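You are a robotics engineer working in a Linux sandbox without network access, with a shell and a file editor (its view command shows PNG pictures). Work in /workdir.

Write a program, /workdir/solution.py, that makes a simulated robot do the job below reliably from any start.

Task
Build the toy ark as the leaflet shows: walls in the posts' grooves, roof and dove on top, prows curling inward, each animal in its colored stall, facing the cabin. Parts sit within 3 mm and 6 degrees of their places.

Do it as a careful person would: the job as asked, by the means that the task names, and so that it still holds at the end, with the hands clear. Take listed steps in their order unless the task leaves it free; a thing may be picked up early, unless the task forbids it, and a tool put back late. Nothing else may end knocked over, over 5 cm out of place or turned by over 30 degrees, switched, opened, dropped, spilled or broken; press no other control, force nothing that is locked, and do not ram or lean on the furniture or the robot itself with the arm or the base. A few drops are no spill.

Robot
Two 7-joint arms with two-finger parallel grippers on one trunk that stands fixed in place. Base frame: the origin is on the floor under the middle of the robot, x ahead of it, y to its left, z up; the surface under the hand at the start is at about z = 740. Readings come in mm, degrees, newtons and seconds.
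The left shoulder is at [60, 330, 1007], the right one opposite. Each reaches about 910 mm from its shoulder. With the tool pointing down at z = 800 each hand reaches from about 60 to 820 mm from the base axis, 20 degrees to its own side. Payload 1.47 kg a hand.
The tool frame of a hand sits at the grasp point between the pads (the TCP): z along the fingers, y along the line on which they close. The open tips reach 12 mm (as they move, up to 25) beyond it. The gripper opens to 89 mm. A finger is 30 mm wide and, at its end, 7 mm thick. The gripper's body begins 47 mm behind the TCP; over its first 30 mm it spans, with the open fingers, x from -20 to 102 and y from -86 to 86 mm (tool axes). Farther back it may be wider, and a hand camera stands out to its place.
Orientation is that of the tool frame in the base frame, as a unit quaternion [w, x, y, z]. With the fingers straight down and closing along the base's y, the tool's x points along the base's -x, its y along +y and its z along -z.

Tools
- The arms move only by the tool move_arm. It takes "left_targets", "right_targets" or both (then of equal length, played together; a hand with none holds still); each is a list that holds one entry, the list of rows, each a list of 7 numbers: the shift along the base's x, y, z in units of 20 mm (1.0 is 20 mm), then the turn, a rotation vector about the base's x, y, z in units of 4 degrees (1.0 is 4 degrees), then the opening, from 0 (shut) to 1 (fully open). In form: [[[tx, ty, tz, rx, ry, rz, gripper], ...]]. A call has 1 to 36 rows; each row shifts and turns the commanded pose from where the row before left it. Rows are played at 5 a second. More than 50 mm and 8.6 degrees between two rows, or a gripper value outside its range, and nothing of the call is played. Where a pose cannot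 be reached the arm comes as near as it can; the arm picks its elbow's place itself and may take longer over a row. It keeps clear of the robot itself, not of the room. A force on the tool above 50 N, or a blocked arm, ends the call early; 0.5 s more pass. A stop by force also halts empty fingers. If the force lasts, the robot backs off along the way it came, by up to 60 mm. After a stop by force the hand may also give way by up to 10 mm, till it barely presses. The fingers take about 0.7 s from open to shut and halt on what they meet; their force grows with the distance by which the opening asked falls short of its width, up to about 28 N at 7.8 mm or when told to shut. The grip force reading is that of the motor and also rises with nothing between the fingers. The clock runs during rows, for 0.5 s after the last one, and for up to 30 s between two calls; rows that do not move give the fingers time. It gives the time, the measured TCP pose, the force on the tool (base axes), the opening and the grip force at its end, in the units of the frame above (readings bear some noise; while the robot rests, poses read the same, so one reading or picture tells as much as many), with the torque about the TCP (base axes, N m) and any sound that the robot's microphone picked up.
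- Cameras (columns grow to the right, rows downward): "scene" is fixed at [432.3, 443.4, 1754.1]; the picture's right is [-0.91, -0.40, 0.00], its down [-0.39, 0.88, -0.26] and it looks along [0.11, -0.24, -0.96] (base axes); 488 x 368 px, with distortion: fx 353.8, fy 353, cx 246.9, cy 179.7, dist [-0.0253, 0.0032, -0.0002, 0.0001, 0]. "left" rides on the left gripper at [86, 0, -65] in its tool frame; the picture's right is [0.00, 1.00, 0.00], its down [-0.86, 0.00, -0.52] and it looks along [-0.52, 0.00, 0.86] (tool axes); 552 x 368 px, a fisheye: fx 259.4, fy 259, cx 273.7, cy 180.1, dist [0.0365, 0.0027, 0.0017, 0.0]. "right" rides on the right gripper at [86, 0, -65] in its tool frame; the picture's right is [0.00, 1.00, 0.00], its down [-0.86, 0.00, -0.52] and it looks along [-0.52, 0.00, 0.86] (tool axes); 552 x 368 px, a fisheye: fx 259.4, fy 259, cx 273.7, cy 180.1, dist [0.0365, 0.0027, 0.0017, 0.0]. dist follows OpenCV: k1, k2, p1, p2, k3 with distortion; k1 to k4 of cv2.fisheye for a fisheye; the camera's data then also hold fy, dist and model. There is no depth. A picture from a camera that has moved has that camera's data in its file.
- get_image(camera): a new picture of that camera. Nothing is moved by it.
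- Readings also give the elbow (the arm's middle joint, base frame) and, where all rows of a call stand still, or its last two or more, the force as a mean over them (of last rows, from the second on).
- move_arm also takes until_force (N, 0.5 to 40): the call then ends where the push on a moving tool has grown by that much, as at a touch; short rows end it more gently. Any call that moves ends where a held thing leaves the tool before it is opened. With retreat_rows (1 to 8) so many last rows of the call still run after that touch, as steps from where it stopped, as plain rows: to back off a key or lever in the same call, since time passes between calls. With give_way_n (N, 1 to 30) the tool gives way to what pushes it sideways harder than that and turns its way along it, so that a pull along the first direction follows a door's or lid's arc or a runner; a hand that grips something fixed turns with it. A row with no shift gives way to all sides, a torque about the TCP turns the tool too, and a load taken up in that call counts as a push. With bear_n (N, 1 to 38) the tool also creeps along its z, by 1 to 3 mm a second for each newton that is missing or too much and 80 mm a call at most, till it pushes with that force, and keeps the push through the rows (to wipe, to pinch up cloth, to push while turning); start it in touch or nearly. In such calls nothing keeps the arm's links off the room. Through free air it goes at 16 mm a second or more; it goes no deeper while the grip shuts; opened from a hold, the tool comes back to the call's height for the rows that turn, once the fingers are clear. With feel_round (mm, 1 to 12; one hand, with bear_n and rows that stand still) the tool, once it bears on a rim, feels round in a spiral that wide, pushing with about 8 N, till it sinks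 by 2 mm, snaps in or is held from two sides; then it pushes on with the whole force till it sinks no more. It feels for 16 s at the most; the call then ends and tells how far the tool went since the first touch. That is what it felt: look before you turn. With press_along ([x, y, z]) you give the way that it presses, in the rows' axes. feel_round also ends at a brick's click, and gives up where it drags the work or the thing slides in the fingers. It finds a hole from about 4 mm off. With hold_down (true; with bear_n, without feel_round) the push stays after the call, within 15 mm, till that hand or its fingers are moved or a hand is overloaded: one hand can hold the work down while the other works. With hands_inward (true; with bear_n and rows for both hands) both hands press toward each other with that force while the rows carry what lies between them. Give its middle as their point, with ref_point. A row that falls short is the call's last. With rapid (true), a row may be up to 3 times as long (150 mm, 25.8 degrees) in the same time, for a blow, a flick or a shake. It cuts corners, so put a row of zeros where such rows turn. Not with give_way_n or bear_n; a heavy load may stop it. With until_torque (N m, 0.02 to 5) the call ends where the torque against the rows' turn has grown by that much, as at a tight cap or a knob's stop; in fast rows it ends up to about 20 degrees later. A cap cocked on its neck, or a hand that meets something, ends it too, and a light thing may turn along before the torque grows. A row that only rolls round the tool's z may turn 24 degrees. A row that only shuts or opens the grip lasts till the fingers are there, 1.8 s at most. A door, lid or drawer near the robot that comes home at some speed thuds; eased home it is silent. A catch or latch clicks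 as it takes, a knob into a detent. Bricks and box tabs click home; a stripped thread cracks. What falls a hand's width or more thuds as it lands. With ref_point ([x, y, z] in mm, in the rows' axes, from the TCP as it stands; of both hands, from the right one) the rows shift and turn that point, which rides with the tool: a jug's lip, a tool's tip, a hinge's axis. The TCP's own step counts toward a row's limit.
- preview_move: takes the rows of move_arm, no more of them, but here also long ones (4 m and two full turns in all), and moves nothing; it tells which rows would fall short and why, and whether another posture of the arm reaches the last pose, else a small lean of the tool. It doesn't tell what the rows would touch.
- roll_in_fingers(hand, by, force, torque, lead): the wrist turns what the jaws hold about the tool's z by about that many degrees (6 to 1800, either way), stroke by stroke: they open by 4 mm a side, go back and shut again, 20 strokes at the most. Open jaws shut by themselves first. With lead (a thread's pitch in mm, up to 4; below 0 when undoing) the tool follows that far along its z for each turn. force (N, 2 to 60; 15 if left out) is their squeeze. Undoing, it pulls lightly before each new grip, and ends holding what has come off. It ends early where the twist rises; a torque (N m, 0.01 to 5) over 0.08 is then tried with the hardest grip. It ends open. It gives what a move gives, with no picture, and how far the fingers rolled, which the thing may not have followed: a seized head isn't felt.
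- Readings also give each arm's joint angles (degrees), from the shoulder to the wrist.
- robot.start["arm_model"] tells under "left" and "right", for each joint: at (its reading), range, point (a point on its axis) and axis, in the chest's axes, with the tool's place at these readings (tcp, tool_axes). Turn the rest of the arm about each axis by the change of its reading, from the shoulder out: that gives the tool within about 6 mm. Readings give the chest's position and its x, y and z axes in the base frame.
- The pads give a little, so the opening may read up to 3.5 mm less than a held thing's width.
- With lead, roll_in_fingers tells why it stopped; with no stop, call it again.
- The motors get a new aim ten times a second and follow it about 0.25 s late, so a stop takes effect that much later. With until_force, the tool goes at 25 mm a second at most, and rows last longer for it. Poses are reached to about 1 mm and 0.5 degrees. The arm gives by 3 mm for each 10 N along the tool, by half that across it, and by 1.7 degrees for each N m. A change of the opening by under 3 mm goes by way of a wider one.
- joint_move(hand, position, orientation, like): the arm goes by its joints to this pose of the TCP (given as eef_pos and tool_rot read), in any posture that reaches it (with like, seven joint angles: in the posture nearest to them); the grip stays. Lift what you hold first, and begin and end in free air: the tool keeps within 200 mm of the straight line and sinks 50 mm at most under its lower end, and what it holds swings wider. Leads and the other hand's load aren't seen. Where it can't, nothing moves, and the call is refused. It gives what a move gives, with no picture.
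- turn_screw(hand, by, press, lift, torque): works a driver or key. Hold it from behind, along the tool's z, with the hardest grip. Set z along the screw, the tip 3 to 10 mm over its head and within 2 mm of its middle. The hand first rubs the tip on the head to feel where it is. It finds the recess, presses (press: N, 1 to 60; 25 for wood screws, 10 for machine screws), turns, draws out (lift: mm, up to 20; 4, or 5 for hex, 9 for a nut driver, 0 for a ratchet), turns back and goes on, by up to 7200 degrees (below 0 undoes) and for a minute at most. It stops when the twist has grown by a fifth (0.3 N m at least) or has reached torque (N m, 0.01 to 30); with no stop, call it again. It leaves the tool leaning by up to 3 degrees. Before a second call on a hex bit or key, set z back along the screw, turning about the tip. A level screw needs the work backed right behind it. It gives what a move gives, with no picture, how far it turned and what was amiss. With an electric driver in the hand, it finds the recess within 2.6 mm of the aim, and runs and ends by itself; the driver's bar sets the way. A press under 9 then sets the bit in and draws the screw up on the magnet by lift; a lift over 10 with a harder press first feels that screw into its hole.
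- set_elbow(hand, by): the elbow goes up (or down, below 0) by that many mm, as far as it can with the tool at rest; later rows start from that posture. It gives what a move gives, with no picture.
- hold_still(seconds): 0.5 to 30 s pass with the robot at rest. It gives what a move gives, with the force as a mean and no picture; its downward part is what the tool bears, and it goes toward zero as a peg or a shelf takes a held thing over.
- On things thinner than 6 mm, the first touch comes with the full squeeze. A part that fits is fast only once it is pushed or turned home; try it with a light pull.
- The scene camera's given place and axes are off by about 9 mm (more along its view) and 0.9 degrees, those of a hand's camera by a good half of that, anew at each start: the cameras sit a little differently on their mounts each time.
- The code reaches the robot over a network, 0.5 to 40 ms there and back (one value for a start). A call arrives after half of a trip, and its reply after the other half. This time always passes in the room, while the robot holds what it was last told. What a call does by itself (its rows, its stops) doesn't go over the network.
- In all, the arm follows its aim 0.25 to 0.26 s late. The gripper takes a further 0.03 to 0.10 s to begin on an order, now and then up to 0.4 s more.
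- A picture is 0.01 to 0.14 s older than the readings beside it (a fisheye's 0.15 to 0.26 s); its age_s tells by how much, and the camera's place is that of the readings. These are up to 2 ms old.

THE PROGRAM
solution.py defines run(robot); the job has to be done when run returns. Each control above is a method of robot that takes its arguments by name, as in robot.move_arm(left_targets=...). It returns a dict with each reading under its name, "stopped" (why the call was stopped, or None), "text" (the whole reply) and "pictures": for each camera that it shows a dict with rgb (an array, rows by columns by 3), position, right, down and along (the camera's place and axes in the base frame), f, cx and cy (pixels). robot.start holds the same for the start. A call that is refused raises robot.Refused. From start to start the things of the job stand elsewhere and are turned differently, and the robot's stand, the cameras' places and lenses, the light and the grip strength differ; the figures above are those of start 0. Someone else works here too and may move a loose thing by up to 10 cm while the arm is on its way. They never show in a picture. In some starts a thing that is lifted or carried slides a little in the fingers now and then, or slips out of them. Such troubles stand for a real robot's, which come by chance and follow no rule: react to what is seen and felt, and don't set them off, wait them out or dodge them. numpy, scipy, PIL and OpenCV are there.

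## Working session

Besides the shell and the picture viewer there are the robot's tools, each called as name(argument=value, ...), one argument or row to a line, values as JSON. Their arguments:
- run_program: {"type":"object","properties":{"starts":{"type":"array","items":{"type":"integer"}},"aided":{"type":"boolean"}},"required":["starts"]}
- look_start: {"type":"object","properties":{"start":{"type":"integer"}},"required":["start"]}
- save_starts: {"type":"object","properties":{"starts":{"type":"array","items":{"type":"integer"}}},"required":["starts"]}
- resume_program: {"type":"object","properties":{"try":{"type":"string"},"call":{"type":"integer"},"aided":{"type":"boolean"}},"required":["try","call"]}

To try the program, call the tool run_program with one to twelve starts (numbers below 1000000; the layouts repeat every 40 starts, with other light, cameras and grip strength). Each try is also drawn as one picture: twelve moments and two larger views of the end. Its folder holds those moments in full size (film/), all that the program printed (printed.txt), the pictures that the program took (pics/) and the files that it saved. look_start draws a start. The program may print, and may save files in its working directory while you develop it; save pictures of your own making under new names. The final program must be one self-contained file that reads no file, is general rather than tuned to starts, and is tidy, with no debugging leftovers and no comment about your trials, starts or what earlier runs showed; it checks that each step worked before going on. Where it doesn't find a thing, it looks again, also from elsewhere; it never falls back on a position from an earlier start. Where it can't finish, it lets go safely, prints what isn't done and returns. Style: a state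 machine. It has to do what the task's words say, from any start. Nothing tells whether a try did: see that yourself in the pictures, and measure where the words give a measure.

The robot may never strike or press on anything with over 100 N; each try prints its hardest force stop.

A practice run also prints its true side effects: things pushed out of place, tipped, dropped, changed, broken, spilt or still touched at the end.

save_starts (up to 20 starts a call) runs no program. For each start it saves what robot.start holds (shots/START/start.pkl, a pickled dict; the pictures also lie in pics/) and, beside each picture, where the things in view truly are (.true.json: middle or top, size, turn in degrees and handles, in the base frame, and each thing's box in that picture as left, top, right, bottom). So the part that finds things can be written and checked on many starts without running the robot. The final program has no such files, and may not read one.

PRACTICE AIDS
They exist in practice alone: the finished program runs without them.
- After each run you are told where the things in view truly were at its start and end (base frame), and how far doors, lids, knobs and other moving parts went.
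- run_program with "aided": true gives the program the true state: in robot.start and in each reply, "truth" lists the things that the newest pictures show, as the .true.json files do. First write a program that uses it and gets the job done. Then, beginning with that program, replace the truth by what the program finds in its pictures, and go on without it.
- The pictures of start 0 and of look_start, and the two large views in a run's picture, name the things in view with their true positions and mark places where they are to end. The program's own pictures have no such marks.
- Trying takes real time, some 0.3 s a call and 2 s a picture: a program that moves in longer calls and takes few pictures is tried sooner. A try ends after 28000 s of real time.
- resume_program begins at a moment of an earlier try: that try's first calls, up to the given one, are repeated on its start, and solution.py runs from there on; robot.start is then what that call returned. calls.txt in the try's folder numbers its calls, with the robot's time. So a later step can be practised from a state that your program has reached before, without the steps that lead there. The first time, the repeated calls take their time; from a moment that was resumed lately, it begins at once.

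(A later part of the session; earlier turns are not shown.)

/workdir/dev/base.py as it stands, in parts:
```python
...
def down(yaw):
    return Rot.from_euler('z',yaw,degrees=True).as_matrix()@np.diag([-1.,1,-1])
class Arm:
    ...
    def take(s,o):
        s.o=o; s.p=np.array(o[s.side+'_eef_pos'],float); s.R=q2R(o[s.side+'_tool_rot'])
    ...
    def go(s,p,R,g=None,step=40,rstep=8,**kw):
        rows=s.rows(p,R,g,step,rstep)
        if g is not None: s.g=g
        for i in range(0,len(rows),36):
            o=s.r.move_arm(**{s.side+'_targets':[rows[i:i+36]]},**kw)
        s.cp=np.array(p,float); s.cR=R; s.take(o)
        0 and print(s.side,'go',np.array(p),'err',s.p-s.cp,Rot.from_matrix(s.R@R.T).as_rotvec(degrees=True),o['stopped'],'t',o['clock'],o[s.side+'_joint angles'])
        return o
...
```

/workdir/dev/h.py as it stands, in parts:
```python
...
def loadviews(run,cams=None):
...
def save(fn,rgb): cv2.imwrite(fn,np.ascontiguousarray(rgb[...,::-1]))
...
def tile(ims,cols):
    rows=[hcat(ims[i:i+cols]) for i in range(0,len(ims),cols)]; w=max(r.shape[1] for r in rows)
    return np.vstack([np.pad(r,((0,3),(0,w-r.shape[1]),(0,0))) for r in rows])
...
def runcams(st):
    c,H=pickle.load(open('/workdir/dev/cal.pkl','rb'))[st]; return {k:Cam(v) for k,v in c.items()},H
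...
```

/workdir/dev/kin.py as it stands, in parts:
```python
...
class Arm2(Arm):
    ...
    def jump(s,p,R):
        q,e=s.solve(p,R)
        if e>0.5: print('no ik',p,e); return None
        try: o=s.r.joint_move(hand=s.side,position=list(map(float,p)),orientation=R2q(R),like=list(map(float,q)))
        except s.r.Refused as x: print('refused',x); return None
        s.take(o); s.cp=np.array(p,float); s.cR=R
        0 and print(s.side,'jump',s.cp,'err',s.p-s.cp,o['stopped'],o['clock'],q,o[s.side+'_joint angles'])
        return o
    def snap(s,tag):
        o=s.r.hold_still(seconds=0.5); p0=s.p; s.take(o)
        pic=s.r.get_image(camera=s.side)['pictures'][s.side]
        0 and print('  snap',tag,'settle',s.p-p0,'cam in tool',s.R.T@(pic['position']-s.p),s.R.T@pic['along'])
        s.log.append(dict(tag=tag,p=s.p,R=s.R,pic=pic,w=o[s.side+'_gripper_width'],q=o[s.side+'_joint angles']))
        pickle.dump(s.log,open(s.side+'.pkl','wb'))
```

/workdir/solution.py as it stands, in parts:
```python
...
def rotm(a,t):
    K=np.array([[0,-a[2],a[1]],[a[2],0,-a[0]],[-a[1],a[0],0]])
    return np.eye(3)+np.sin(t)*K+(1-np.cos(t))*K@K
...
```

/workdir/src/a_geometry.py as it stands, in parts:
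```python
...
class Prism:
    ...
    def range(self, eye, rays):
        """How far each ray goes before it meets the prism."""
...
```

```bash
cd /workdir; cat > dev/e9.py <<'E'
def Rz(a): return Rot.from_euler('z',a,degrees=True).as_matrix()
def run(robot):
    A={s:Arm2(robot,s) for s in ('left','right')}; L,R=A['left'],A['right']
    f=open('log.txt','w',buffering=1)
    def log(*a): print(*a,file=f)
    def park(a): a.jump([330,a.sg*520,1080],down(180))
    def still(a,g,n=1,**k):
        o=robot.move_arm(**{a.side+'_targets':[[[0,0,0,0,0,0,g]]*n]},**k); a.g=g; a.take(o); return o
    def truth(n): return [(t['centre'],t['yaw'],t['tilt']) for t in robot.get_image(camera='scene')['truth'] if n in t['name']]
    park(R)
    H=np.array([664.02,-45.59,793.6]); hy=-90.95
    a=L
    Rg=down(81+90); p=np.array([544,259,740+86+8.])
    a.jump(p+[0,0,70],Rg); still(a,.45); a.go(p,Rg,step=15); still(a,0); log('w',a.o['left_gripper_width'],a.p-p,Rot.from_matrix(a.R@Rg.T).as_rotvec(degrees=True))
    a.snap('held'); a.go(p+[0,0,140],Rg)
    S=H+Rz(hy)@[-55,-36,0]; Rs=down(hy+180+90)
    top=S+[0,0,86+8]
    a.jump(top+[0,0,70],Rs); a.go(top+[0,0,12],Rs,step=20); a.snap('over')
    def st(tag,o): log(tag,'at',a.p-top,'rot',Rot.from_matrix(a.R@Rs.T).as_rotvec(degrees=True),'F',o['left_force'],o['left_wrist_torque'],'t',o['clock'],o['stopped'])
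    for off in ((0,0),(.8,0),(0,-1.3),(-1.8,0),(1.5,1.5),(0,3),(-3,-2)):
        log('--- off',off); P=top+[*off,0]
        o=a.go(P+[0,0,9],Rs); st('hover',o)
        for z in (6,4,2):
            e=(P-a.p)*[.5,.5,0]; w=Rot.from_matrix(Rs@a.R.T).as_rotvec()*.5
            o=a.go(np.r_[(a.cp+e)[:2],P[2]+z],Rot.from_rotvec(w).as_matrix()@a.cR); st('step',o)
        o=a.go(a.cp+[0,0,-22],a.cR,step=2,until_force=5); st('down',o)
        if a.p[2]-top[2]>-8:
            o=still(a,0,1,bear_n=10,feel_round=4); st('feel',o); log(o['text'][-420:])
        a.snap('in'); a.cp=a.p.copy(); a.cR=a.R
        o=a.go(np.r_[a.p[:2],top[2]+12],a.R,step=10); st('out',o); a.snap('over')
        log(truth('hull'))
E
cat dev/base.py dev/kin.py > /tmp/head.py; grep -n "def Rz\|Rz" dev/base.py dev/kin.py | head -2; cat /tmp/head.py dev/e9.py > solution.py
```

```text
(no output)
```

run_program(
  starts=[35],
  aided=true,
)

```text
start 35: the program ran to its end; ended at 140 s after 93 calls; force stops 0; side effects: ark post4 is still touched; picture: runs/013_start35/film.png
truly, at the start (base frame, mm): ark hull middle [664.0, -46.0, 767.0], turned -91.0 degrees; grooved post middle [492.0, 336.0, 783.0], turned -86.0 degrees; grooved post middle [471.0, 246.0, 783.0], turned 26.0 degrees; grooved post middle [544.0, 303.0, 783.0], turned -12.0 degrees; grooved post middle [544.0, 259.0, 783.0], turned 81.0 degrees; door wall middle [675.0, 246.0, 782.0], turned 0.0 degrees; window wall middle [675.0, 322.0, 782.0], turned 0.0 degrees; end wall middle [675.0, 284.0, 782.0], turned 0.0 degrees; end wall middle [675.0, 208.0, 782.0], turned 0.0 degrees; ark roof middle [783.0, -343.0, 765.0], turned -32.0 degrees; curled prow middle [487.0, -399.0, 781.0], turned -90.0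 degrees; curled prow middle [603.0, -399.0, 781.0], turned -90.0 degrees; wooden dove middle [507.0, -283.0, 765.0], turned 74.0 degrees; wooden sheep middle [488.0, 157.0, 759.0], turned -12.0 degrees; wooden sheep middle [442.0, -411.0, 759.0], turned 166.0 degrees; wooden giraffe middle [457.0, 77.0, 780.0], turned -171.0 degrees
truly, at the end (base frame, mm): ark hull middle [640.0, -47.0, 767.0], turned -85.0 degrees; grooved post middle [492.0, 336.0, 783.0], turned -86.0 degrees; grooved post middle [471.0, 246.0, 783.0], turned 26.0 degrees; grooved post middle [554.0, 344.0, 750.0], turned -14.0 degrees; grooved post middle [607.0, 8.0, 861.0], turned 89.0 degrees; door wall middle [675.0, 246.0, 782.0], turned 0.0 degrees; window wall middle [675.0, 322.0, 782.0], turned 0.0 degrees; end wall middle [675.0, 284.0, 782.0], turned 0.0 degrees; end wall middle [675.0, 208.0, 782.0], turned 0.0 degrees; ark roof middle [783.0, -343.0, 765.0], turned -32.0 degrees; curled prow middle [487.0, -399.0, 781.0], turned -90.0 degrees; curled prow middle [603.0, -399.0, 781.0], turned -90.0 degrees; wooden dove middle [507.0, -283.0, 765.0], turned 74.0 degrees; wooden sheep middle [488.0, 157.0, 759.0], turned -12.0 degrees; wooden sheep middle [442.0, -411.0, 759.0], turned 166.0 degrees; wooden giraffe middle [457.0, 77.0, 780.0], turned -171.0 degrees
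```

```bash
cd /workdir; cat runs/013_start35/log.txt | cut -c1-460
```

```text
w 20.1 [ 4.7 -1.1  7.9] [ 0.4  -0.72 -0.18]
--- off (0, 0)
hover at [0.06 0.8  9.1 ] rot [ 0.    0.   -0.08] F [-0.4, -0.9, 0.4] [-0.01, 0.04, -0.03] t 17.7 None
step at [ 1.06 -0.3   8.  ] rot [-0.   -0.11 -0.08] F [0.0, 0.5, 2.4] [0.05, 0.05, 0.02] t 18.4 None
step at [ 0.56 -0.1   8.1 ] rot [-0.   -0.34 -0.08] F [0.2, 0.2, 4.4] [0.03, -0.05, -0.03] t 19.1 None
step at [0.46 0.1  8.  ] rot [-0.   -0.34 -0.08] F [-0.2, 0.3, 8.7] [0.09, 0.04, -0.01] t 19.8 None
down at [ 0.56 -0.3   7.9 ] rot [-0.12 -0.46 -0.08] F [0.2, 0.5, 1.7] [0.01, -0.01, 0.02] t 21.2 stopped in row 4 (left hand): the force on the tool changed by as much as was asked; the commanded pose now lies on the row's line, as far along as the tool got
feel at [-3.74 -1.7   4.1 ] rot [-0.46  0.23  0.95] F [-0.1, -0.3, 7.7] [-0.07, 0.02, 0.0] t 38.3 None
rist_torque: [-0.02, -0.01, 0.02]
right_gripper_width: 88.7
right_gripper_force: 0.0
right_joint angles: [-34.4, -28.8, -0.5, 125.4, -0.3, 83.4, -34.8]
right_elbow: [-19.2, -275.9, 1289.8]
left joints allow a turn about the tool's z of: [220.0, -160.0]
the left tool went since the first touch: [-3.6, -0.8, -3.7]
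chest position: [-0.2, 0.0, 1006.8]
chest axes: [[1.0, 0.0, 0.0002], [0.0, 1.0, 0.0], [-0.0002, 0.0, 1.0]]
out at [-5.14 -0.5   4.9 ] rot [0.   0.46 0.95] F [0.4, -1.1, 0.4] [0.03, -0.03, 0.01] t 40.1 None
[([664.0, -46.0, 767.0], -91.0, 0)]
--- off (0.8, 0)
hover at [-0.44  1.7   3.9 ] rot [ 0.12  0.11 -0.2 ] F [-1.5, -0.8, 3.4] [-0.06, 0.12, 0.01] t 41.9 None
step at [0.86 0.9  3.8 ] rot [ 0.34  0.11 -0.08] F [-3.1, 0.9, 6.2] [0.12, 0.21, 0.0] t 42.6 None
step at [0.96 0.6  3.8 ] rot [ 0.34 -0.   -0.08] F [-1.5, 1.8, 8.6] [0.17, 0.17, -0.01] t 43.3 None
step at [1.96 0.2  3.7 ] rot [ 0.34 -0.23 -0.08] F [-1.8, 0.6, 10.9] [0.21, 0.19, 0.0] t 44.0 None
down at [ 3.06 -0.9   3.3 ] rot [ 0.11 -0.69 -0.08] F [-0.3, 0.6, 0.1] [-0.02, 0.03, -0.01] t 45.5 stopped in row 5 (left hand): the force on the tool changed by as much as was asked; the commanded pose now lies on the row's line, as far along as the tool got
feel at [ 9.46  3.4  -2.2 ] rot [-1.15 -0.56  0.49] F [-0.8, -3.2, 8.4] [-0.23, 0.14, 0.03] t 62.6 None
_torque: [0.01, -0.03, 0.0]
right_gripper_width: 88.7
right_gripper_force: 0.0
right_joint angles: [-34.4, -28.8, -0.6, 125.4, -0.3, 83.4, -34.8]
right_elbow: [-19.2, -275.9, 1289.8]
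left joints allow a turn about the tool's z of: [220.0, -160.0]
the left tool went since the first touch: [6.2, 4.3, -5.3]
chest position: [-0.3, -0.1, 1006.8]
chest axes: [[1.0, 0.0, 0.0002], [0.0, 1.0, 0.0001], [-0.0002, -0.0001, 1.0]]
out at [9.56 6.4  4.8 ] rot [-0.35 -0.57  0.61] F [-1.3, 0.0, -0.1] [0.03, 0.0, -0.01] t 64.8 None
[([663.0, -45.0, 767.0], -91.0, 0)]
--- off (0, -1.3)
hover at [-0.74  3.2   1.8 ] rot [1.03 0.22 0.15] F [0.6, 0.4, -1.0] [-0.01, 0.0, 0.02] t 66.8 None
step at [-0.04  0.5  -0.5 ] rot [0.35 0.46 0.03] F [-0.9, 0.0, 1.7] [0.07, 0.07, -0.01] t 67.5 None
step at [-0.44 -0.1  -0.7 ] rot [ 0.46 -0.23  0.15] F [-1.0, 1.0, 3.5] [0.13, 0.11, -0.01] t 68.2 None
step at [ 0.76  0.2  -1.  ] rot [-0.11  0.12  0.15] F [-0.5, 1.7, 5.9] [0.19, 0.14, 0.0] t 68.9 None
down at [ 1.06 -0.1  -1.1 ] rot [-0.23  0.    0.15] F [1.1, 0.4, 1.5] [0.07, 0.0, -0.05] t 70.2 stopped in row 4 (left hand): the force on the tool changed by as much as was asked; the commanded pose now lies on the row's line, as far along as the tool got
feel at [ 0.16  3.5  -4.8 ] rot [-0.69 -0.34  2.1 ] F [1.6, -2.4, 8.1] [-0.05, 0.08, 0.03] t 87.3 None
ight_wrist_torque: [0.0, 0.0, 0.0]
right_gripper_width: 88.7
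right_gripper_force: 0.0
right_joint angles: [-34.4, -28.8, -0.6, 125.4, -0.3, 83.4, -34.8]
right_elbow: [-19.2, -275.9, 1289.8]
left joints allow a turn about the tool's z of: [220.0, -160.0]
the left tool went since the first touch: [-0.8, 4.2, -3.9]
chest position: [-0.2, 0.0, 1006.8]
chest axes: [[1.0, 0.0, 0.0001], [0.0, 1.0, 0.0], [-0.0001, 0.0, 1.0]]
out at [-1.04  6.4   4.1 ] rot [-0.23 -0.11  2.21] F [0.3, -0.4, -0.3] [0.0, 0.01, -0.02] t 89.5 None
[([656.0, -44.0, 767.0], -90.0, 0)]
--- off (-1.8, 0)
hover at [-2.44  3.4   2.7 ] rot [0.58 0.34 0.15] F [-0.9, 0.3, -0.1] [0.01, 0.03, 0.01] t 91.3 None
step at [-1.64  1.   -0.7 ] rot [ 0.11 -0.   -0.31] F [0.3, 0.3, -0.1] [-0.02, 0.01, 0.03] t 92.0 None
step at [-2.74  0.5  -3.2 ] rot [ 0.23  0.11 -0.31] F [0.5, -1.2, -0.7] [-0.04, 0.0, 0.01] t 92.7 None
step at [-2.84  0.5  -4.  ] rot [0.23 0.11 0.15] F [-0.3, 0.2, 0.6] [0.0, 0.0, 0.0] t 93.4 None
down at [-2.14  0.   -4.2 ] rot [0.23 0.11 0.15] F [-1.0, 0.6, 0.6] [0.02, -0.02, 0.02] t 94.6 stopped in row 3 (left hand): the force on the tool changed by as much as was asked; the commanded pose now lies on the row's line, as far along as the tool got
feel at [ -4.34  -4.1  -13.1 ] rot [-0.8  -0.22  2.78] F [1.1, -3.1, 6.9] [-0.28, 0.04, 0.11] t 111.7 None
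que: [-0.02, -0.02, 0.03]
right_gripper_width: 88.7
right_gripper_force: 0.0
right_joint angles: [-34.3, -28.8, -0.6, 125.4, -0.3, 83.4, -34.8]
right_elbow: [-19.2, -275.9, 1289.8]
left joints allow a turn about the tool's z of: [230.0, -160.0]
the left tool went since the first touch: [-2.8, -4.0, -8.6]
chest position: [-0.2, -0.1, 1006.8]
chest axes: [[1.0, 0.0, 0.0001], [0.0, 1.0, 0.0001], [-0.0001, -0.0001, 1.0]]
out at [-6.64 -1.5   5.3 ] rot [0.   0.34 2.9 ] F [0.4, 1.2, -0.5] [-0.01, -0.01, 0.02] t 113.9 None
[([640.0, -47.0, 767.0], -85.0, 0)]
--- off (1.5, 1.5)
hover at [-0.94  4.2   1.9 ] rot [0.69 0.68 0.26] F [-0.8, 0.3, -0.7] [-0.02, 0.0, -0.01] t 115.7 None
step at [-0.14  2.6  -0.1 ] rot [ 0.46 -0.12 -0.2 ] F [-0.9, -0.1, 0.6] [0.01, 0.02, 0.0] t 116.4 None
step at [ 0.86  2.2  -2.9 ] rot [0.35 0.23 0.26] F [0.0, 0.7, -0.6] [0.0, 0.03, 0.02] t 117.1 None
step at [ 0.96  2.1  -5.  ] rot [ 0.23  0.34 -0.31] F [-0.5, -0.3, -1.1] [0.02, 0.02, 0.02] t 117.8 None
down at [  1.66   0.9  -11.4 ] rot [ 0.35  0.34 -0.31] F [-0.2, -0.6, 1.6] [-0.02, 0.04, -0.02] t 119.7 stopped in row 7 (left hand): the force on the tool changed by as much as was asked; the commanded pose now lies on the row's line, as far along as the tool got
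out at [ 1.76  2.3  11.8 ] rot [ 0.23  0.34 -0.31] F [0.0, -0.5, -0.5] [0.0, -0.02, 0.02] t 121.9 None
[([640.0, -47.0, 767.0], -85.0, 0)]
--- off (0, 3)
hover at [-0.24  3.3   9.2 ] rot [-0.   -0.34  0.26] F [-0.4, -0.6, 0.0] [0.04, 0.02, 0.02] t 123.8 None
step at [-0.34  3.4   6.1 ] rot [ 0.11 -0.34  0.26] F [-0.2, 0.4, -0.5] [0.01, -0.02, 0.02] t 124.5 None
step at [-0.24  2.8   3.3 ] rot [-0.11  0.   -0.2 ] F [-0.7, -0.7, 0.3] [-0.03, 0.03, 0.0] t 125.2 None
step at [0.26 3.1  1.4 ] rot [-0.11  0.   -0.2 ] F [-1.0, -1.2, 0.9] [0.01, 0.05, -0.02] t 125.9 None
down at [  0.56   1.9  -11.6 ] rot [-0.11  0.   -0.2 ] F [0.5, 1.2, 0.4] [-0.01, 0.01, 0.01] t 128.5 stopped in row 10 (left hand): the force on the tool changed by as much as was asked; the commanded pose now lies on the row's line, as far along as the tool got
out at [ 0.56  2.8  11.8 ] rot [-0.11  0.   -0.2 ] F [1.0, 0.0, -1.1] [0.04, 0.02, -0.02] t 130.7 None
[([640.0, -47.0, 767.0], -85.0, 0)]
--- off (-3, -2)
hover at [-3.24 -3.1   9.6 ] rot [-0.11  0.    0.26] F [0.7, 0.1, 0.4] [0.03, -0.01, 0.03] t 132.4 None
step at [-3.54 -2.    6.6 ] rot [-0.11  0.    0.26] F [-0.4, 0.0, 0.6] [0.0, -0.02, 0.02] t 133.2 None
step at [-3.44 -2.    4.2 ] rot [-0.11  0.12  0.26] F [-0.2, 0.1, 0.3] [0.01, -0.02, 0.0] t 133.9 None
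step at [-3.04 -2.3   1.6 ] rot [ 0.12  0.11 -0.08] F [-0.4, -0.3, -0.1] [0.02, -0.03, -0.02] t 134.6 None
down at [ -2.84  -1.2  -12.7 ] rot [ 0.23  0.23 -0.08] F [-0.2, -0.3, 0.2] [-0.01, -0.01, 0.01] t 137.2 stopped in row 11 (left hand): the force on the tool changed by as much as was asked; the commanded pose now lies on the row's line, as far along as the tool got
out at [-3.14 -2.1  13.4 ] rot [ 0.12  0.23 -0.08] F [-0.1, 0.5, -0.4] [-0.01, -0.03, -0.02] t 139.4 None
[([640.0, -47.0, 767.0], -85.0, 0)]
```

```bash
cd /workdir; cat > /tmp/r1.py <<'E'
exec(open('/workdir/dev/h.py').read())
cams,H=runcams(35)
V=loadviews('013_start35',cams)
print([v.tag for v in V])
save('/workdir/view/a.png',tile([cv2.resize(V[i].rgb[60:330,170:390],None,fx=1.7,fy=1.7,interpolation=cv2.INTER_CUBIC) for i in range(10)],5))
E
OMP_NUM_THREADS=1 python /tmp/r1.py
```

```text
['held', 'over', 'in', 'over', 'in', 'over', 'in', 'over', 'in', 'over', 'in', 'over', 'in', 'over', 'in', 'over']
```

View /workdir/view/a.png

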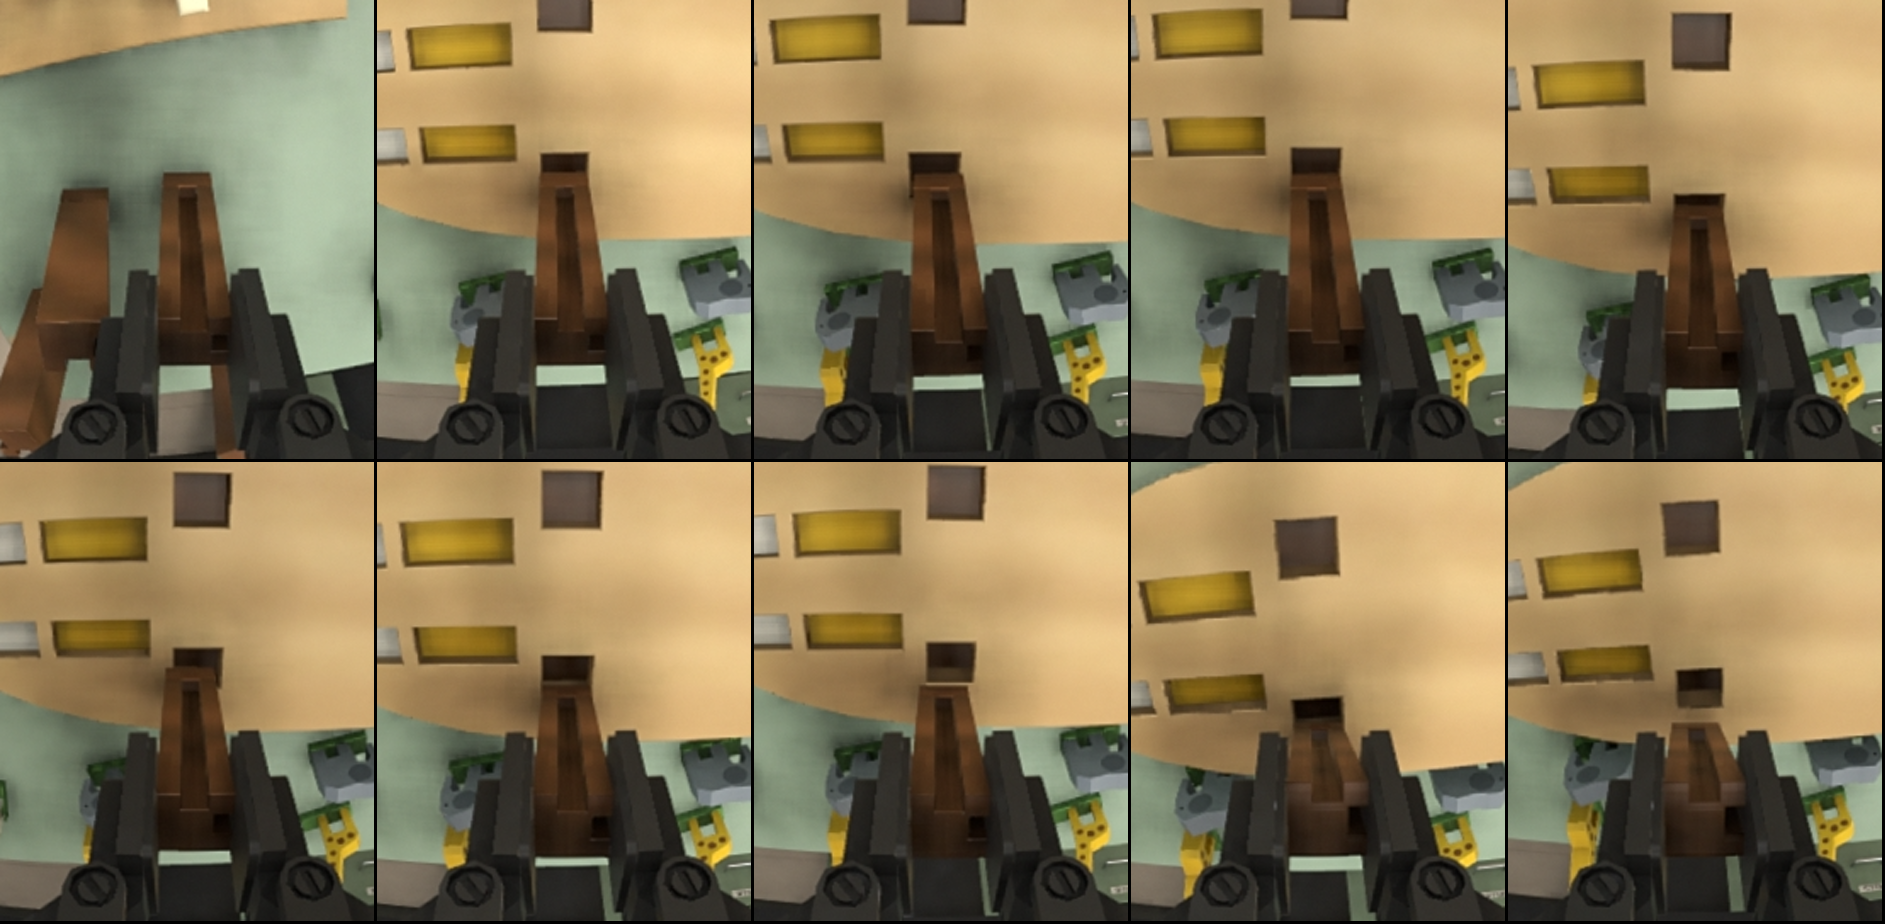

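```bash
cd /workdir; cat > dev/e9.py <<'E'
def Rz(a): return Rot.from_euler('z',a,degrees=True).as_matrix()
def run(robot):
    A={s:Arm2(robot,s) for s in ('left','right')}; L,R=A['left'],A['right']
    f=open('log.txt','w',buffering=1)
    def log(*a): print(*a,file=f)
    def park(a): a.jump([330,a.sg*520,1080],down(180))
    def still(a,g,n=1,**k):
        o=robot.move_arm(**{a.side+'_targets':[[[0,0,0,0,0,0,g]]*n]},**k); a.g=g; a.take(o); return o
    def truth(n): return [(t['centre'],t['yaw'],t['tilt']) for t in robot.get_image(camera='scene')['truth'] if n in t['name']]
    park(R)
    H=np.array([683.82,37.59,793.66]); hy=84.41
    a=L
    Rg=down(65.2+90); p=np.array([464.17,281.94,740+86+0.])
    a.jump(p+[0,0,70],Rg); still(a,.4); a.go(p,Rg,step=15); still(a,0); log('w',a.o['left_gripper_width'],a.p-p,Rot.from_matrix(a.R@Rg.T).as_rotvec(degrees=True))
    # in-hand: foot in tool frame
    foot=a.R.T@(np.array([464.17,281.94,740])-a.p); foot[1]=0; up=a.R.T@[0,0,1.]; up[1]=0
    a.snap('held'); a.go(p+[0,0,140],Rg)
    S=H+Rz(hy)@[55,36,0]; Rs=down(hy+90)
    Rs=Rs@rotm(np.array([0,1.,0]),np.arctan2(up[0],-up[2])); log('up',Rs@up)
    top=S-Rs@foot
    a.jump(top+[0,0,70],Rs); a.go(top+[0,0,12],Rs,step=20); a.snap('over')
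    def err(): return a.p+a.R@foot-S
    def st(tag,o): log(tag,err(),'rot',Rot.from_matrix(a.R@Rs.T).as_rotvec(degrees=True),'F',o['left_force'],'t',o['clock'],(o['stopped'] or '')[:16])
    for off in ((0,0),(.7,0),(-.7,0),(0,.7),(0,-.7),(1.3,0),(-1.3,0),(0,1.3),(0,-1.3),(2,0),(0,2),(-1.5,-1.5)):
        log('--- off',off); O=np.array([*off,0.])
        def step(z,gain,**k):
            w=Rot.from_matrix(Rs@a.R.T).as_rotvec()*gain; dR=Rot.from_rotvec(w).as_matrix()
            d=(O-err())*[gain,gain,1]+[0,0,z]-(dR-np.eye(3))@a.R@foot
            return a.go(a.cp+d,dR@a.cR,**k)
        for z,g in ((9,1),(7,.5),(5,.5),(3,.5),(1.5,.5)): st('step',step(z,g))
        o=a.go(a.cp+[0,0,-6],a.cR,step=1.5,until_force=4); st('down',o)
        if not o['stopped']: o=a.go(a.cp+[0,0,-14],a.cR,step=3,until_force=6); st('down',o)
        a.snap('in')
        o=a.go(a.cp+[0,0,11-err()[2]],a.cR,step=5); st('out',o); a.snap('over')
E
cat /tmp/head.py dev/e9.py > solution.py
```

```text
(no output)
```

run_program(
  starts=[26],
  aided=true,
)

```text
start 26: the program ran to its end; ended at 120 s after 145 calls; force stops 0; side effects: ark post4 is still touched; picture: runs/014_start26/film.png
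truly, at the start (base frame, mm): ark hull middle [684.0, 38.0, 767.0], turned 84.0 degrees; grooved post middle [578.0, 398.0, 783.0], turned -63.0 degrees; grooved post middle [478.0, 391.0, 783.0], turned -7.0 degrees; grooved post middle [568.0, 444.0, 783.0], turned 5.0 degrees; grooved post middle [464.0, 282.0, 783.0], turned 65.0 degrees; door wall middle [675.0, 346.0, 782.0], turned 0.0 degrees; window wall middle [675.0, 422.0, 782.0], turned 0.0 degrees; end wall middle [675.0, 384.0, 782.0], turned 0.0 degrees; end wall middle [675.0, 308.0, 782.0], turned 0.0 degrees; ark roof middle [831.0, -304.0, 765.0], turned -74.0 degrees; curled prow middle [487.0, -299.0, 781.0], turned -90.0 degrees; curled prow middle [603.0, -299.0, 781.0], turned -90.0 degrees; wooden dove middle [551.0, -101.0, 765.0], turned -53.0 degrees; wooden sheep middle [804.0, 315.0, 759.0], turned -145.0 degrees; wooden sheep middle [476.0, -367.0, 759.0], turned -57.0 degrees; wooden giraffe middle [540.0, -43.0, 780.0], turned 123.0 degrees
truly, at the end (base frame, mm): ark hull middle [683.0, 38.0, 767.0], turned 85.0 degrees; grooved post middle [578.0, 398.0, 783.0], turned -63.0 degrees; grooved post middle [478.0, 391.0, 783.0], turned -7.0 degrees; grooved post middle [568.0, 444.0, 783.0], turned 5.0 degrees; grooved post middle [652.0, 95.0, 847.0], turned 85.0 degrees; door wall middle [675.0, 346.0, 782.0], turned 0.0 degrees; window wall middle [675.0, 422.0, 782.0], turned 0.0 degrees; end wall middle [675.0, 384.0, 782.0], turned 0.0 degrees; end wall middle [675.0, 308.0, 782.0], turned 0.0 degrees; ark roof middle [831.0, -304.0, 765.0], turned -74.0 degrees; curled prow middle [487.0, -299.0, 781.0], turned -90.0 degrees; curled prow middle [603.0, -299.0, 781.0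], turned -90.0 degrees; wooden dove middle [551.0, -101.0, 765.0], turned -53.0 degrees; wooden sheep middle [804.0, 315.0, 759.0], turned -145.0 degrees; wooden sheep middle [476.0, -367.0, 759.0], turned -57.0 degrees; wooden giraffe middle [540.0, -43.0, 780.0], turned 123.0 degrees
```

```bash
cd /workdir; cat runs/014_start26/log.txt | cut -c1-160
```

```text
w 19.9 [-0.37  0.66  0.3 ] [ 0.09 -0.14  0.2 ]
up [-0.  0.  1.]
--- off (0, 0)
step [ 0.24 -0.32  9.44] rot [-0.22  0.21  0.32] F [0.2, -0.8, -0.6] t 18.8 
step [-0.96  0.08  7.34] rot [-0.22  0.21  0.32] F [-0.1, -0.1, -0.1] t 19.5 
step [-0.48  1.05  4.44] rot [ 0.23 -0.04 -0.25] F [0.1, 0.5, 0.8] t 20.3 
step [0.32 0.55 3.24] rot [ 0.23 -0.04 -0.25] F [0.2, 0.1, 0.1] t 21.0 
step [0.46 0.86 1.74] rot [-0.23 -0.13  0.09] F [-0.5, 0.0, -0.1] t 21.7 
down [ 0.16  0.23 -0.96] rot [-0.12 -0.14  0.09] F [0.0, 0.5, 0.2] t 23.2 stopped in row 4
out [ 1.03 -0.95 12.25] rot [-0.24 -0.24  0.09] F [0.5, 0.3, -0.6] t 25.4 
--- off (0.7, 0)
step [-0.44  0.13  9.94] rot [0.01 0.2  0.09] F [-0.3, 0.0, -0.3] t 27.2 
step [0.15 0.05 5.94] rot [-0.1   0.21  0.09] F [-0.2, -0.4, 0.3] t 27.9 
step [0.98 0.44 4.44] rot [0.02 0.32 0.09] F [-1.1, -0.6, -0.1] t 28.6 
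step [ 1.63 -0.05  3.65] rot [-0.24 -0.24  0.09] F [-0.7, 0.1, 0.7] t 29.4 
step [ 0.54 -0.08  1.55] rot [ 0.22 -0.38 -0.37] F [-0.1, 0.4, 0.4] t 30.2 
down [ 0.46  0.13 -0.85] rot [ 0.22 -0.27 -0.37] F [-1.0, 0.0, 0.1] t 31.7 stopped in row 4
out [ 1.14  0.2  10.55] rot [ 0.33 -0.39 -0.37] F [-0.8, 0.6, -0.2] t 33.8 
--- off (-0.7, 0)
step [-1.42 -0.16  9.24] rot [0.02 0.32 0.2 ] F [-0.1, 0.9, -0.1] t 35.7 
step [-0.74  0.16  6.74] rot [-0.23 -0.13  0.2 ] F [-0.7, 0.2, 0.6] t 36.4 
step [-0.54 -1.04  5.04] rot [-0.23 -0.13  0.2 ] F [-0.3, -0.4, 0.1] t 37.2 
step [-1.19 -0.86  3.94] rot [0.03 0.43 0.2 ] F [0.9, 0.0, 0.0] t 37.9 
step [-0.74 -1.15  1.84] rot [-0.23 -0.13 -0.26] F [-0.5, 0.4, 0.0] t 38.7 
down [-0.12  0.5  -4.15] rot [-0.13 -0.48 -0.14] F [2.8, -0.5, 1.0] t 40.0 
down [ -0.3    0.41 -13.76] rot [ 0.   -0.03 -0.14] F [0.8, -0.5, 1.5] t 41.8 stopped in row 5
out [-1.07  0.92 11.14] rot [ 0.01  0.09 -0.14] F [0.3, -0.5, -0.4] t 44.3 
--- off (0, 0.7)
step [-0.27  0.52  9.94] rot [ 0.01  0.09 -0.14] F [-0.1, 0.3, 0.1] t 46.1 
step [-0.67  0.82  6.84] rot [ 0.01  0.09 -0.14] F [-0.1, -0.3, -0.1] t 46.8 
step [0.13 0.32 5.24] rot [ 0.01  0.09 -0.14] F [0.7, 0.9, -0.8] t 47.6 
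step [-0.07  0.32  2.84] rot [ 0.01  0.09 -0.14] F [0.3, -0.4, 0.3] t 48.3 
step [0.6  0.05 1.15] rot [-0.24 -0.36  0.43] F [0.0, -0.3, -0.6] t 49.0 
down [1.71 0.22 0.25] rot [-0.13 -0.37  0.43] F [0.2, -0.3, 0.8] t 50.4 stopped in row 4
out [ 1.8  -0.35  9.85] rot [-0.24 -0.36  0.43] F [0.1, -0.1, -0.6] t 52.7 
--- off (0, -0.7)
step [-0.87 -0.78  8.84] rot [ 0.01  0.09 -0.25] F [-0.6, -0.3, 0.9] t 54.5 
step [-0.27  0.32  7.94] rot [ 0.01  0.09 -0.14] F [-0.3, 0.0, -0.2] t 55.2 
step [-0.97 -1.08  5.34] rot [ 0.01  0.09 -0.25] F [0.7, -0.4, 0.0] t 55.9 
step [ 0.73 -0.48  3.14] rot [ 0.01  0.09 -0.14] F [0.4, 0.0, 0.1] t 56.6 
step [-0.07 -0.67  1.54] rot [ 0.35 -0.04  0.2 ] F [0.9, -0.1, 0.1] t 57.4 
down [-0.35  0.64 -0.56] rot [0.35 0.07 0.2 ] F [-0.5, -0.8, 0.1] t 58.9 stopped in row 4
out [ 0.33 -0.07 11.64] rot [ 0.35 -0.04  0.2 ] F [0.2, 0.0, -0.6] t 61.0 
--- off (1.3, 0)
step [ 0.75 -0.21  8.44] rot [-0.35 -0.12  0.32] F [0.4, -0.9, 0.0] t 63.0 
step [1.55 0.33 7.44] rot [ 0.35  0.07 -0.37] F [1.4, -0.3, 0.0] t 63.8 
step [0.96 0.66 4.84] rot [-0.23 -0.13  0.2 ] F [-0.5, 0.3, -0.3] t 64.5 
step [ 1.2  -0.49  2.24] rot [ 0.   -0.03 -0.03] F [0.3, -0.7, 0.3] t 65.2 
step [ 2.26 -1.17  1.64] rot [-0.12 -0.14  0.09] F [0.8, -0.1, -0.2] t 66.0 
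down [ 1.27 -0.4   0.24] rot [-0.   -0.14  0.09] F [-1.1, -0.4, -0.5] t 67.1 stopped in row 3
out [ 1.   -0.19 11.04] rot [ 0.   -0.03  0.09] F [-0.8, -0.2, -1.6] t 69.3 
--- off (-1.3, 0)
step [-1.34  1.63  8.74] rot [-0.12 -0.14  0.09] F [0.0, -0.8, -0.5] t 71.3 
step [-0.63  0.5   7.84] rot [-0.   -0.14  0.09] F [-0.1, -0.5, 0.1] t 72.0 
step [-1.34  0.3   4.84] rot [ 0.13  0.2  -0.25] F [-0.5, -0.2, -0.9] t 72.7 
step [-2.04 -0.2   2.34] rot [ 0.13  0.2  -0.25] F [-0.3, 0.5, -0.7] t 73.5 
step [-2.04  0.1   1.34] rot [ 0.13  0.2  -0.25] F [0.1, 0.0, 0.8] t 74.2 
down [-1.14 -0.   -0.86] rot [ 0.13  0.2  -0.25] F [-0.2, -0.2, 0.5] t 75.7 stopped in row 4
out [-1.84 -0.4   9.94] rot [ 0.13  0.2  -0.37] F [0.0, -0.4, -0.7] t 77.9 
--- off (0, 1.3)
step [1.54 1.12 9.15] rot [-0.12 -0.25  0.2 ] F [0.4, -0.9, 0.2] t 79.6 
step [-0.16  0.32  6.95] rot [-0.12 -0.25  0.2 ] F [0.4, 0.0, -0.4] t 80.4 
step [0.34 1.29 5.84] rot [0.12 0.08 0.2 ] F [-0.2, 0.5, -0.1] t 81.1 
step [0.26 1.7  2.24] rot [0.13 0.2  0.2 ] F [0.1, 0.2, 0.2] t 81.8 
step [0.26 1.7  2.74] rot [0.13 0.2  0.2 ] F [1.0, 0.0, -0.4] t 82.5 
down [-0.24  1.1  -0.66] rot [0.13 0.2  0.2 ] F [-0.3, 0.5, 0.4] t 84.0 stopped in row 4
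out [ 0.04  1.12 10.35] rot [-0.12 -0.25  0.2 ] F [-0.1, 0.9, 1.1] t 86.2 
--- off (0, -1.3)
step [-0.61 -1.09 10.04] rot [ 0.13  0.31 -0.37] F [0.5, 0.1, -0.6] t 88.0 
step [-0.71 -0.69  6.84] rot [ 0.13  0.31 -0.37] F [0.1, 0.0, -0.5] t 88.8 
step [-0.23 -1.97  5.34] rot [-0.12 -0.14  0.2 ] F [0.3, -0.6, 0.8] t 89.5 
step [ 1.17 -1.47  3.04] rot [-0.12 -0.14  0.2 ] F [-1.1, 0.2, -0.5] t 90.4 
step [ 1.27 -1.07  1.24] rot [-0.12 -0.14  0.2 ] F [-0.3, 0.6, 0.2] t 91.1 
down [ 0.57 -1.87  0.24] rot [-0.12 -0.14  0.2 ] F [-0.2, 0.4, -0.3] t 92.3 stopped in row 3
out [-0.54 -0.8  12.14] rot [ 0.13  0.2  -0.37] F [0.1, -0.3, -0.7] t 94.4 
--- off (2, 0)
step [ 2.47 -0.97  8.84] rot [-0.12 -0.14  0.32] F [-0.7, 0.3, -0.4] t 96.2 
step [ 2.47 -0.67  6.04] rot [-0.12 -0.14  0.2 ] F [0.3, -0.5, -0.2] t 97.0 
step [ 2.47 -0.67  5.94] rot [-0.12 -0.14  0.2 ] F [0.9, -0.2, -0.2] t 97.7 
step [2.46 0.43 3.14] rot [0.01 0.2  0.2 ] F [0.5, 0.0, 0.1] t 98.4 
step [1.66 1.2  0.74] rot [ 0.13  0.2  -0.25] F [-0.3, -0.6, -1.2] t 99.2 
down [1.86 1.02 0.34] rot [ 0.01  0.2  -0.25] F [-0.2, 0.5, 1.3] t 100.3 stopped in row 3
out [ 1.79  1.01 10.64] rot [ 0.13  0.31 -0.25] F [-0.3, -0.8, -0.1] t 102.5 
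--- off (0, 2)
step [0.54 2.02 9.15] rot [-0.12 -0.25  0.32] F [0.5, 0.5, -0.2] t 104.3 
step [-0.06  2.12  7.45] rot [-0.12 -0.25  0.2 ] F [0.8, -0.2, 0.0] t 105.0 
step [-0.24  1.    5.54] rot [ 0.13  0.2  -0.37] F [-0.4, -0.3, -0.3] t 105.8 
step [-0.44  1.    2.94] rot [ 0.13  0.2  -0.37] F [0.2, 0.0, -0.1] t 106.5 
step [0.37 1.93 0.24] rot [-0.12 -0.14  0.32] F [0.4, -0.2, -0.3] t 107.2 
down [0.07 1.63 0.14] rot [-0.12 -0.14  0.32] F [0.5, -0.6, 0.4] t 108.5 stopped in row 4
out [ 0.07  2.13 11.04] rot [-0.12 -0.14  0.32] F [0.1, 0.4, 1.0] t 110.7 
--- off (-1.5, -1.5)
step [-1.87 -1.48  9.04] rot [ 0.01  0.09 -0.25] F [-0.5, -0.9, 0.9] t 112.5 
step [-2.07 -1.38  6.54] rot [ 0.01  0.09 -0.14] F [0.0, 0.3, 0.7] t 113.2 
step [-0.7  -0.79  4.64] rot [ 0.   -0.03 -0.14] F [0.4, 0.4, 0.0] t 114.0 
step [-1.6  -1.79  3.14] rot [ 0.   -0.03 -0.14] F [0.0, 0.6, -0.4] t 114.7 
step [-1.57 -1.68  1.94] rot [0.01 0.09 0.43] F [-0.2, 0.0, -0.7] t 115.4 
down [-1.4  -1.59  0.34] rot [ 0.   -0.03  0.43] F [-0.2, -0.5, -0.4] t 116.6 stopped in row 3
out [-0.8  -0.59 10.74] rot [ 0.   -0.03  0.43] F [-0.7, -0.2, -0.1] t 118.8 
```

```bash
cd /workdir; python - <<'E'
s=open('dev/e9.py').read()
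i=s.index("    for off in")
s=s[:i]+'''    rng=np.random.default_rng(0)
    for n in range(16):
        mode='push give feel bear'.split()[n%4]; ang=rng.uniform(0,6.28); off=np.array([np.cos(ang),np.sin(ang)])*(0,.7,1.2,2)[n//4]
        log('---',mode,off); O=np.array([*off,0.])
        def step(z,gain,**k):
            w=Rot.from_matrix(Rs@a.R.T).as_rotvec()*gain; dR=Rot.from_rotvec(w).as_matrix()
            d=(O-err())*[gain,gain,1]+[0,0,z]-(dR-np.eye(3))@a.R@foot
            return a.go(a.cp+d,dR@a.cR,**k)
        for z,g in ((9,1),(5,.5)): o=step(z,g)
        st('step',o)
        if mode=='push':
            for k in range(5):
                o=a.go(a.cp+[0,0,-4],a.cR,step=1,until_force=12); st('down',o)
                if o['stopped']: break
        else:
            o=a.go(a.cp+[0,0,-9],a.cR,step=1.5,until_force=3); st('touch',o)
            if mode=='give': o=a.go(a.cp+[0,0,-18],a.cR,step=1.5,until_force=10,give_way_n=1.5)
            if mode=='feel': o=still(a,0,1,bear_n=8,feel_round=2.5)
            if mode=='bear': o=still(a,0,15,bear_n=6,give_way_n=1.5)
            st(mode,o)
        if err()[2]<-8: S=S+err()*[1,1,0]
        a.snap('in')
        o=a.go(a.cp+[0,0,16-err()[2]],a.cR,step=5); st('out',o)
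'''
open('dev/e10.py','w').write(s)
E
cat /tmp/head.py dev/e10.py > solution.py
```

```text
(no output)
```

run_program(
  starts=[26],
  aided=true,
)

```text
start 26: the program ran to its end; ended at 182 s after 136 calls; force stops 0; side effects: ark post4 is still touched; picture: runs/015_start26/film.png
truly, at the start (base frame, mm): ark hull middle [684.0, 38.0, 767.0], turned 84.0 degrees; grooved post middle [578.0, 398.0, 783.0], turned -63.0 degrees; grooved post middle [478.0, 391.0, 783.0], turned -7.0 degrees; grooved post middle [568.0, 444.0, 783.0], turned 5.0 degrees; grooved post middle [464.0, 282.0, 783.0], turned 65.0 degrees; door wall middle [675.0, 346.0, 782.0], turned 0.0 degrees; window wall middle [675.0, 422.0, 782.0], turned 0.0 degrees; end wall middle [675.0, 384.0, 782.0], turned 0.0 degrees; end wall middle [675.0, 308.0, 782.0], turned 0.0 degrees; ark roof middle [831.0, -304.0, 765.0], turned -74.0 degrees; curled prow middle [487.0, -299.0, 781.0], turned -90.0 degrees; curled prow middle [603.0, -299.0, 781.0], turned -90.0 degrees; wooden dove middle [551.0, -101.0, 765.0], turned -53.0 degrees; wooden sheep middle [804.0, 315.0, 759.0], turned -145.0 degrees; wooden sheep middle [476.0, -367.0, 759.0], turned -57.0 degrees; wooden giraffe middle [540.0, -43.0, 780.0], turned 123.0 degrees
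truly, at the end (base frame, mm): ark hull middle [679.0, 40.0, 767.0], turned 85.0 degrees; grooved post middle [578.0, 398.0, 783.0], turned -63.0 degrees; grooved post middle [478.0, 391.0, 783.0], turned -7.0 degrees; grooved post middle [568.0, 444.0, 783.0], turned 5.0 degrees; grooved post middle [654.0, 99.0, 851.0], turned 84.0 degrees; door wall middle [675.0, 346.0, 782.0], turned 0.0 degrees; window wall middle [675.0, 422.0, 782.0], turned 0.0 degrees; end wall middle [675.0, 384.0, 782.0], turned 0.0 degrees; end wall middle [675.0, 308.0, 782.0], turned 0.0 degrees; ark roof middle [831.0, -304.0, 765.0], turned -74.0 degrees; curled prow middle [487.0, -299.0, 781.0], turned -90.0 degrees; curled prow middle [603.0, -299.0, 781.0], turned -90.0 degrees; wooden dove middle [551.0, -101.0, 765.0], turned -53.0 degrees; wooden sheep middle [804.0, 315.0, 759.0], turned -145.0 degrees; wooden sheep middle [476.0, -367.0, 759.0], turned -57.0 degrees; wooden giraffe middle [540.0, -43.0, 780.0], turned 123.0 degrees
```

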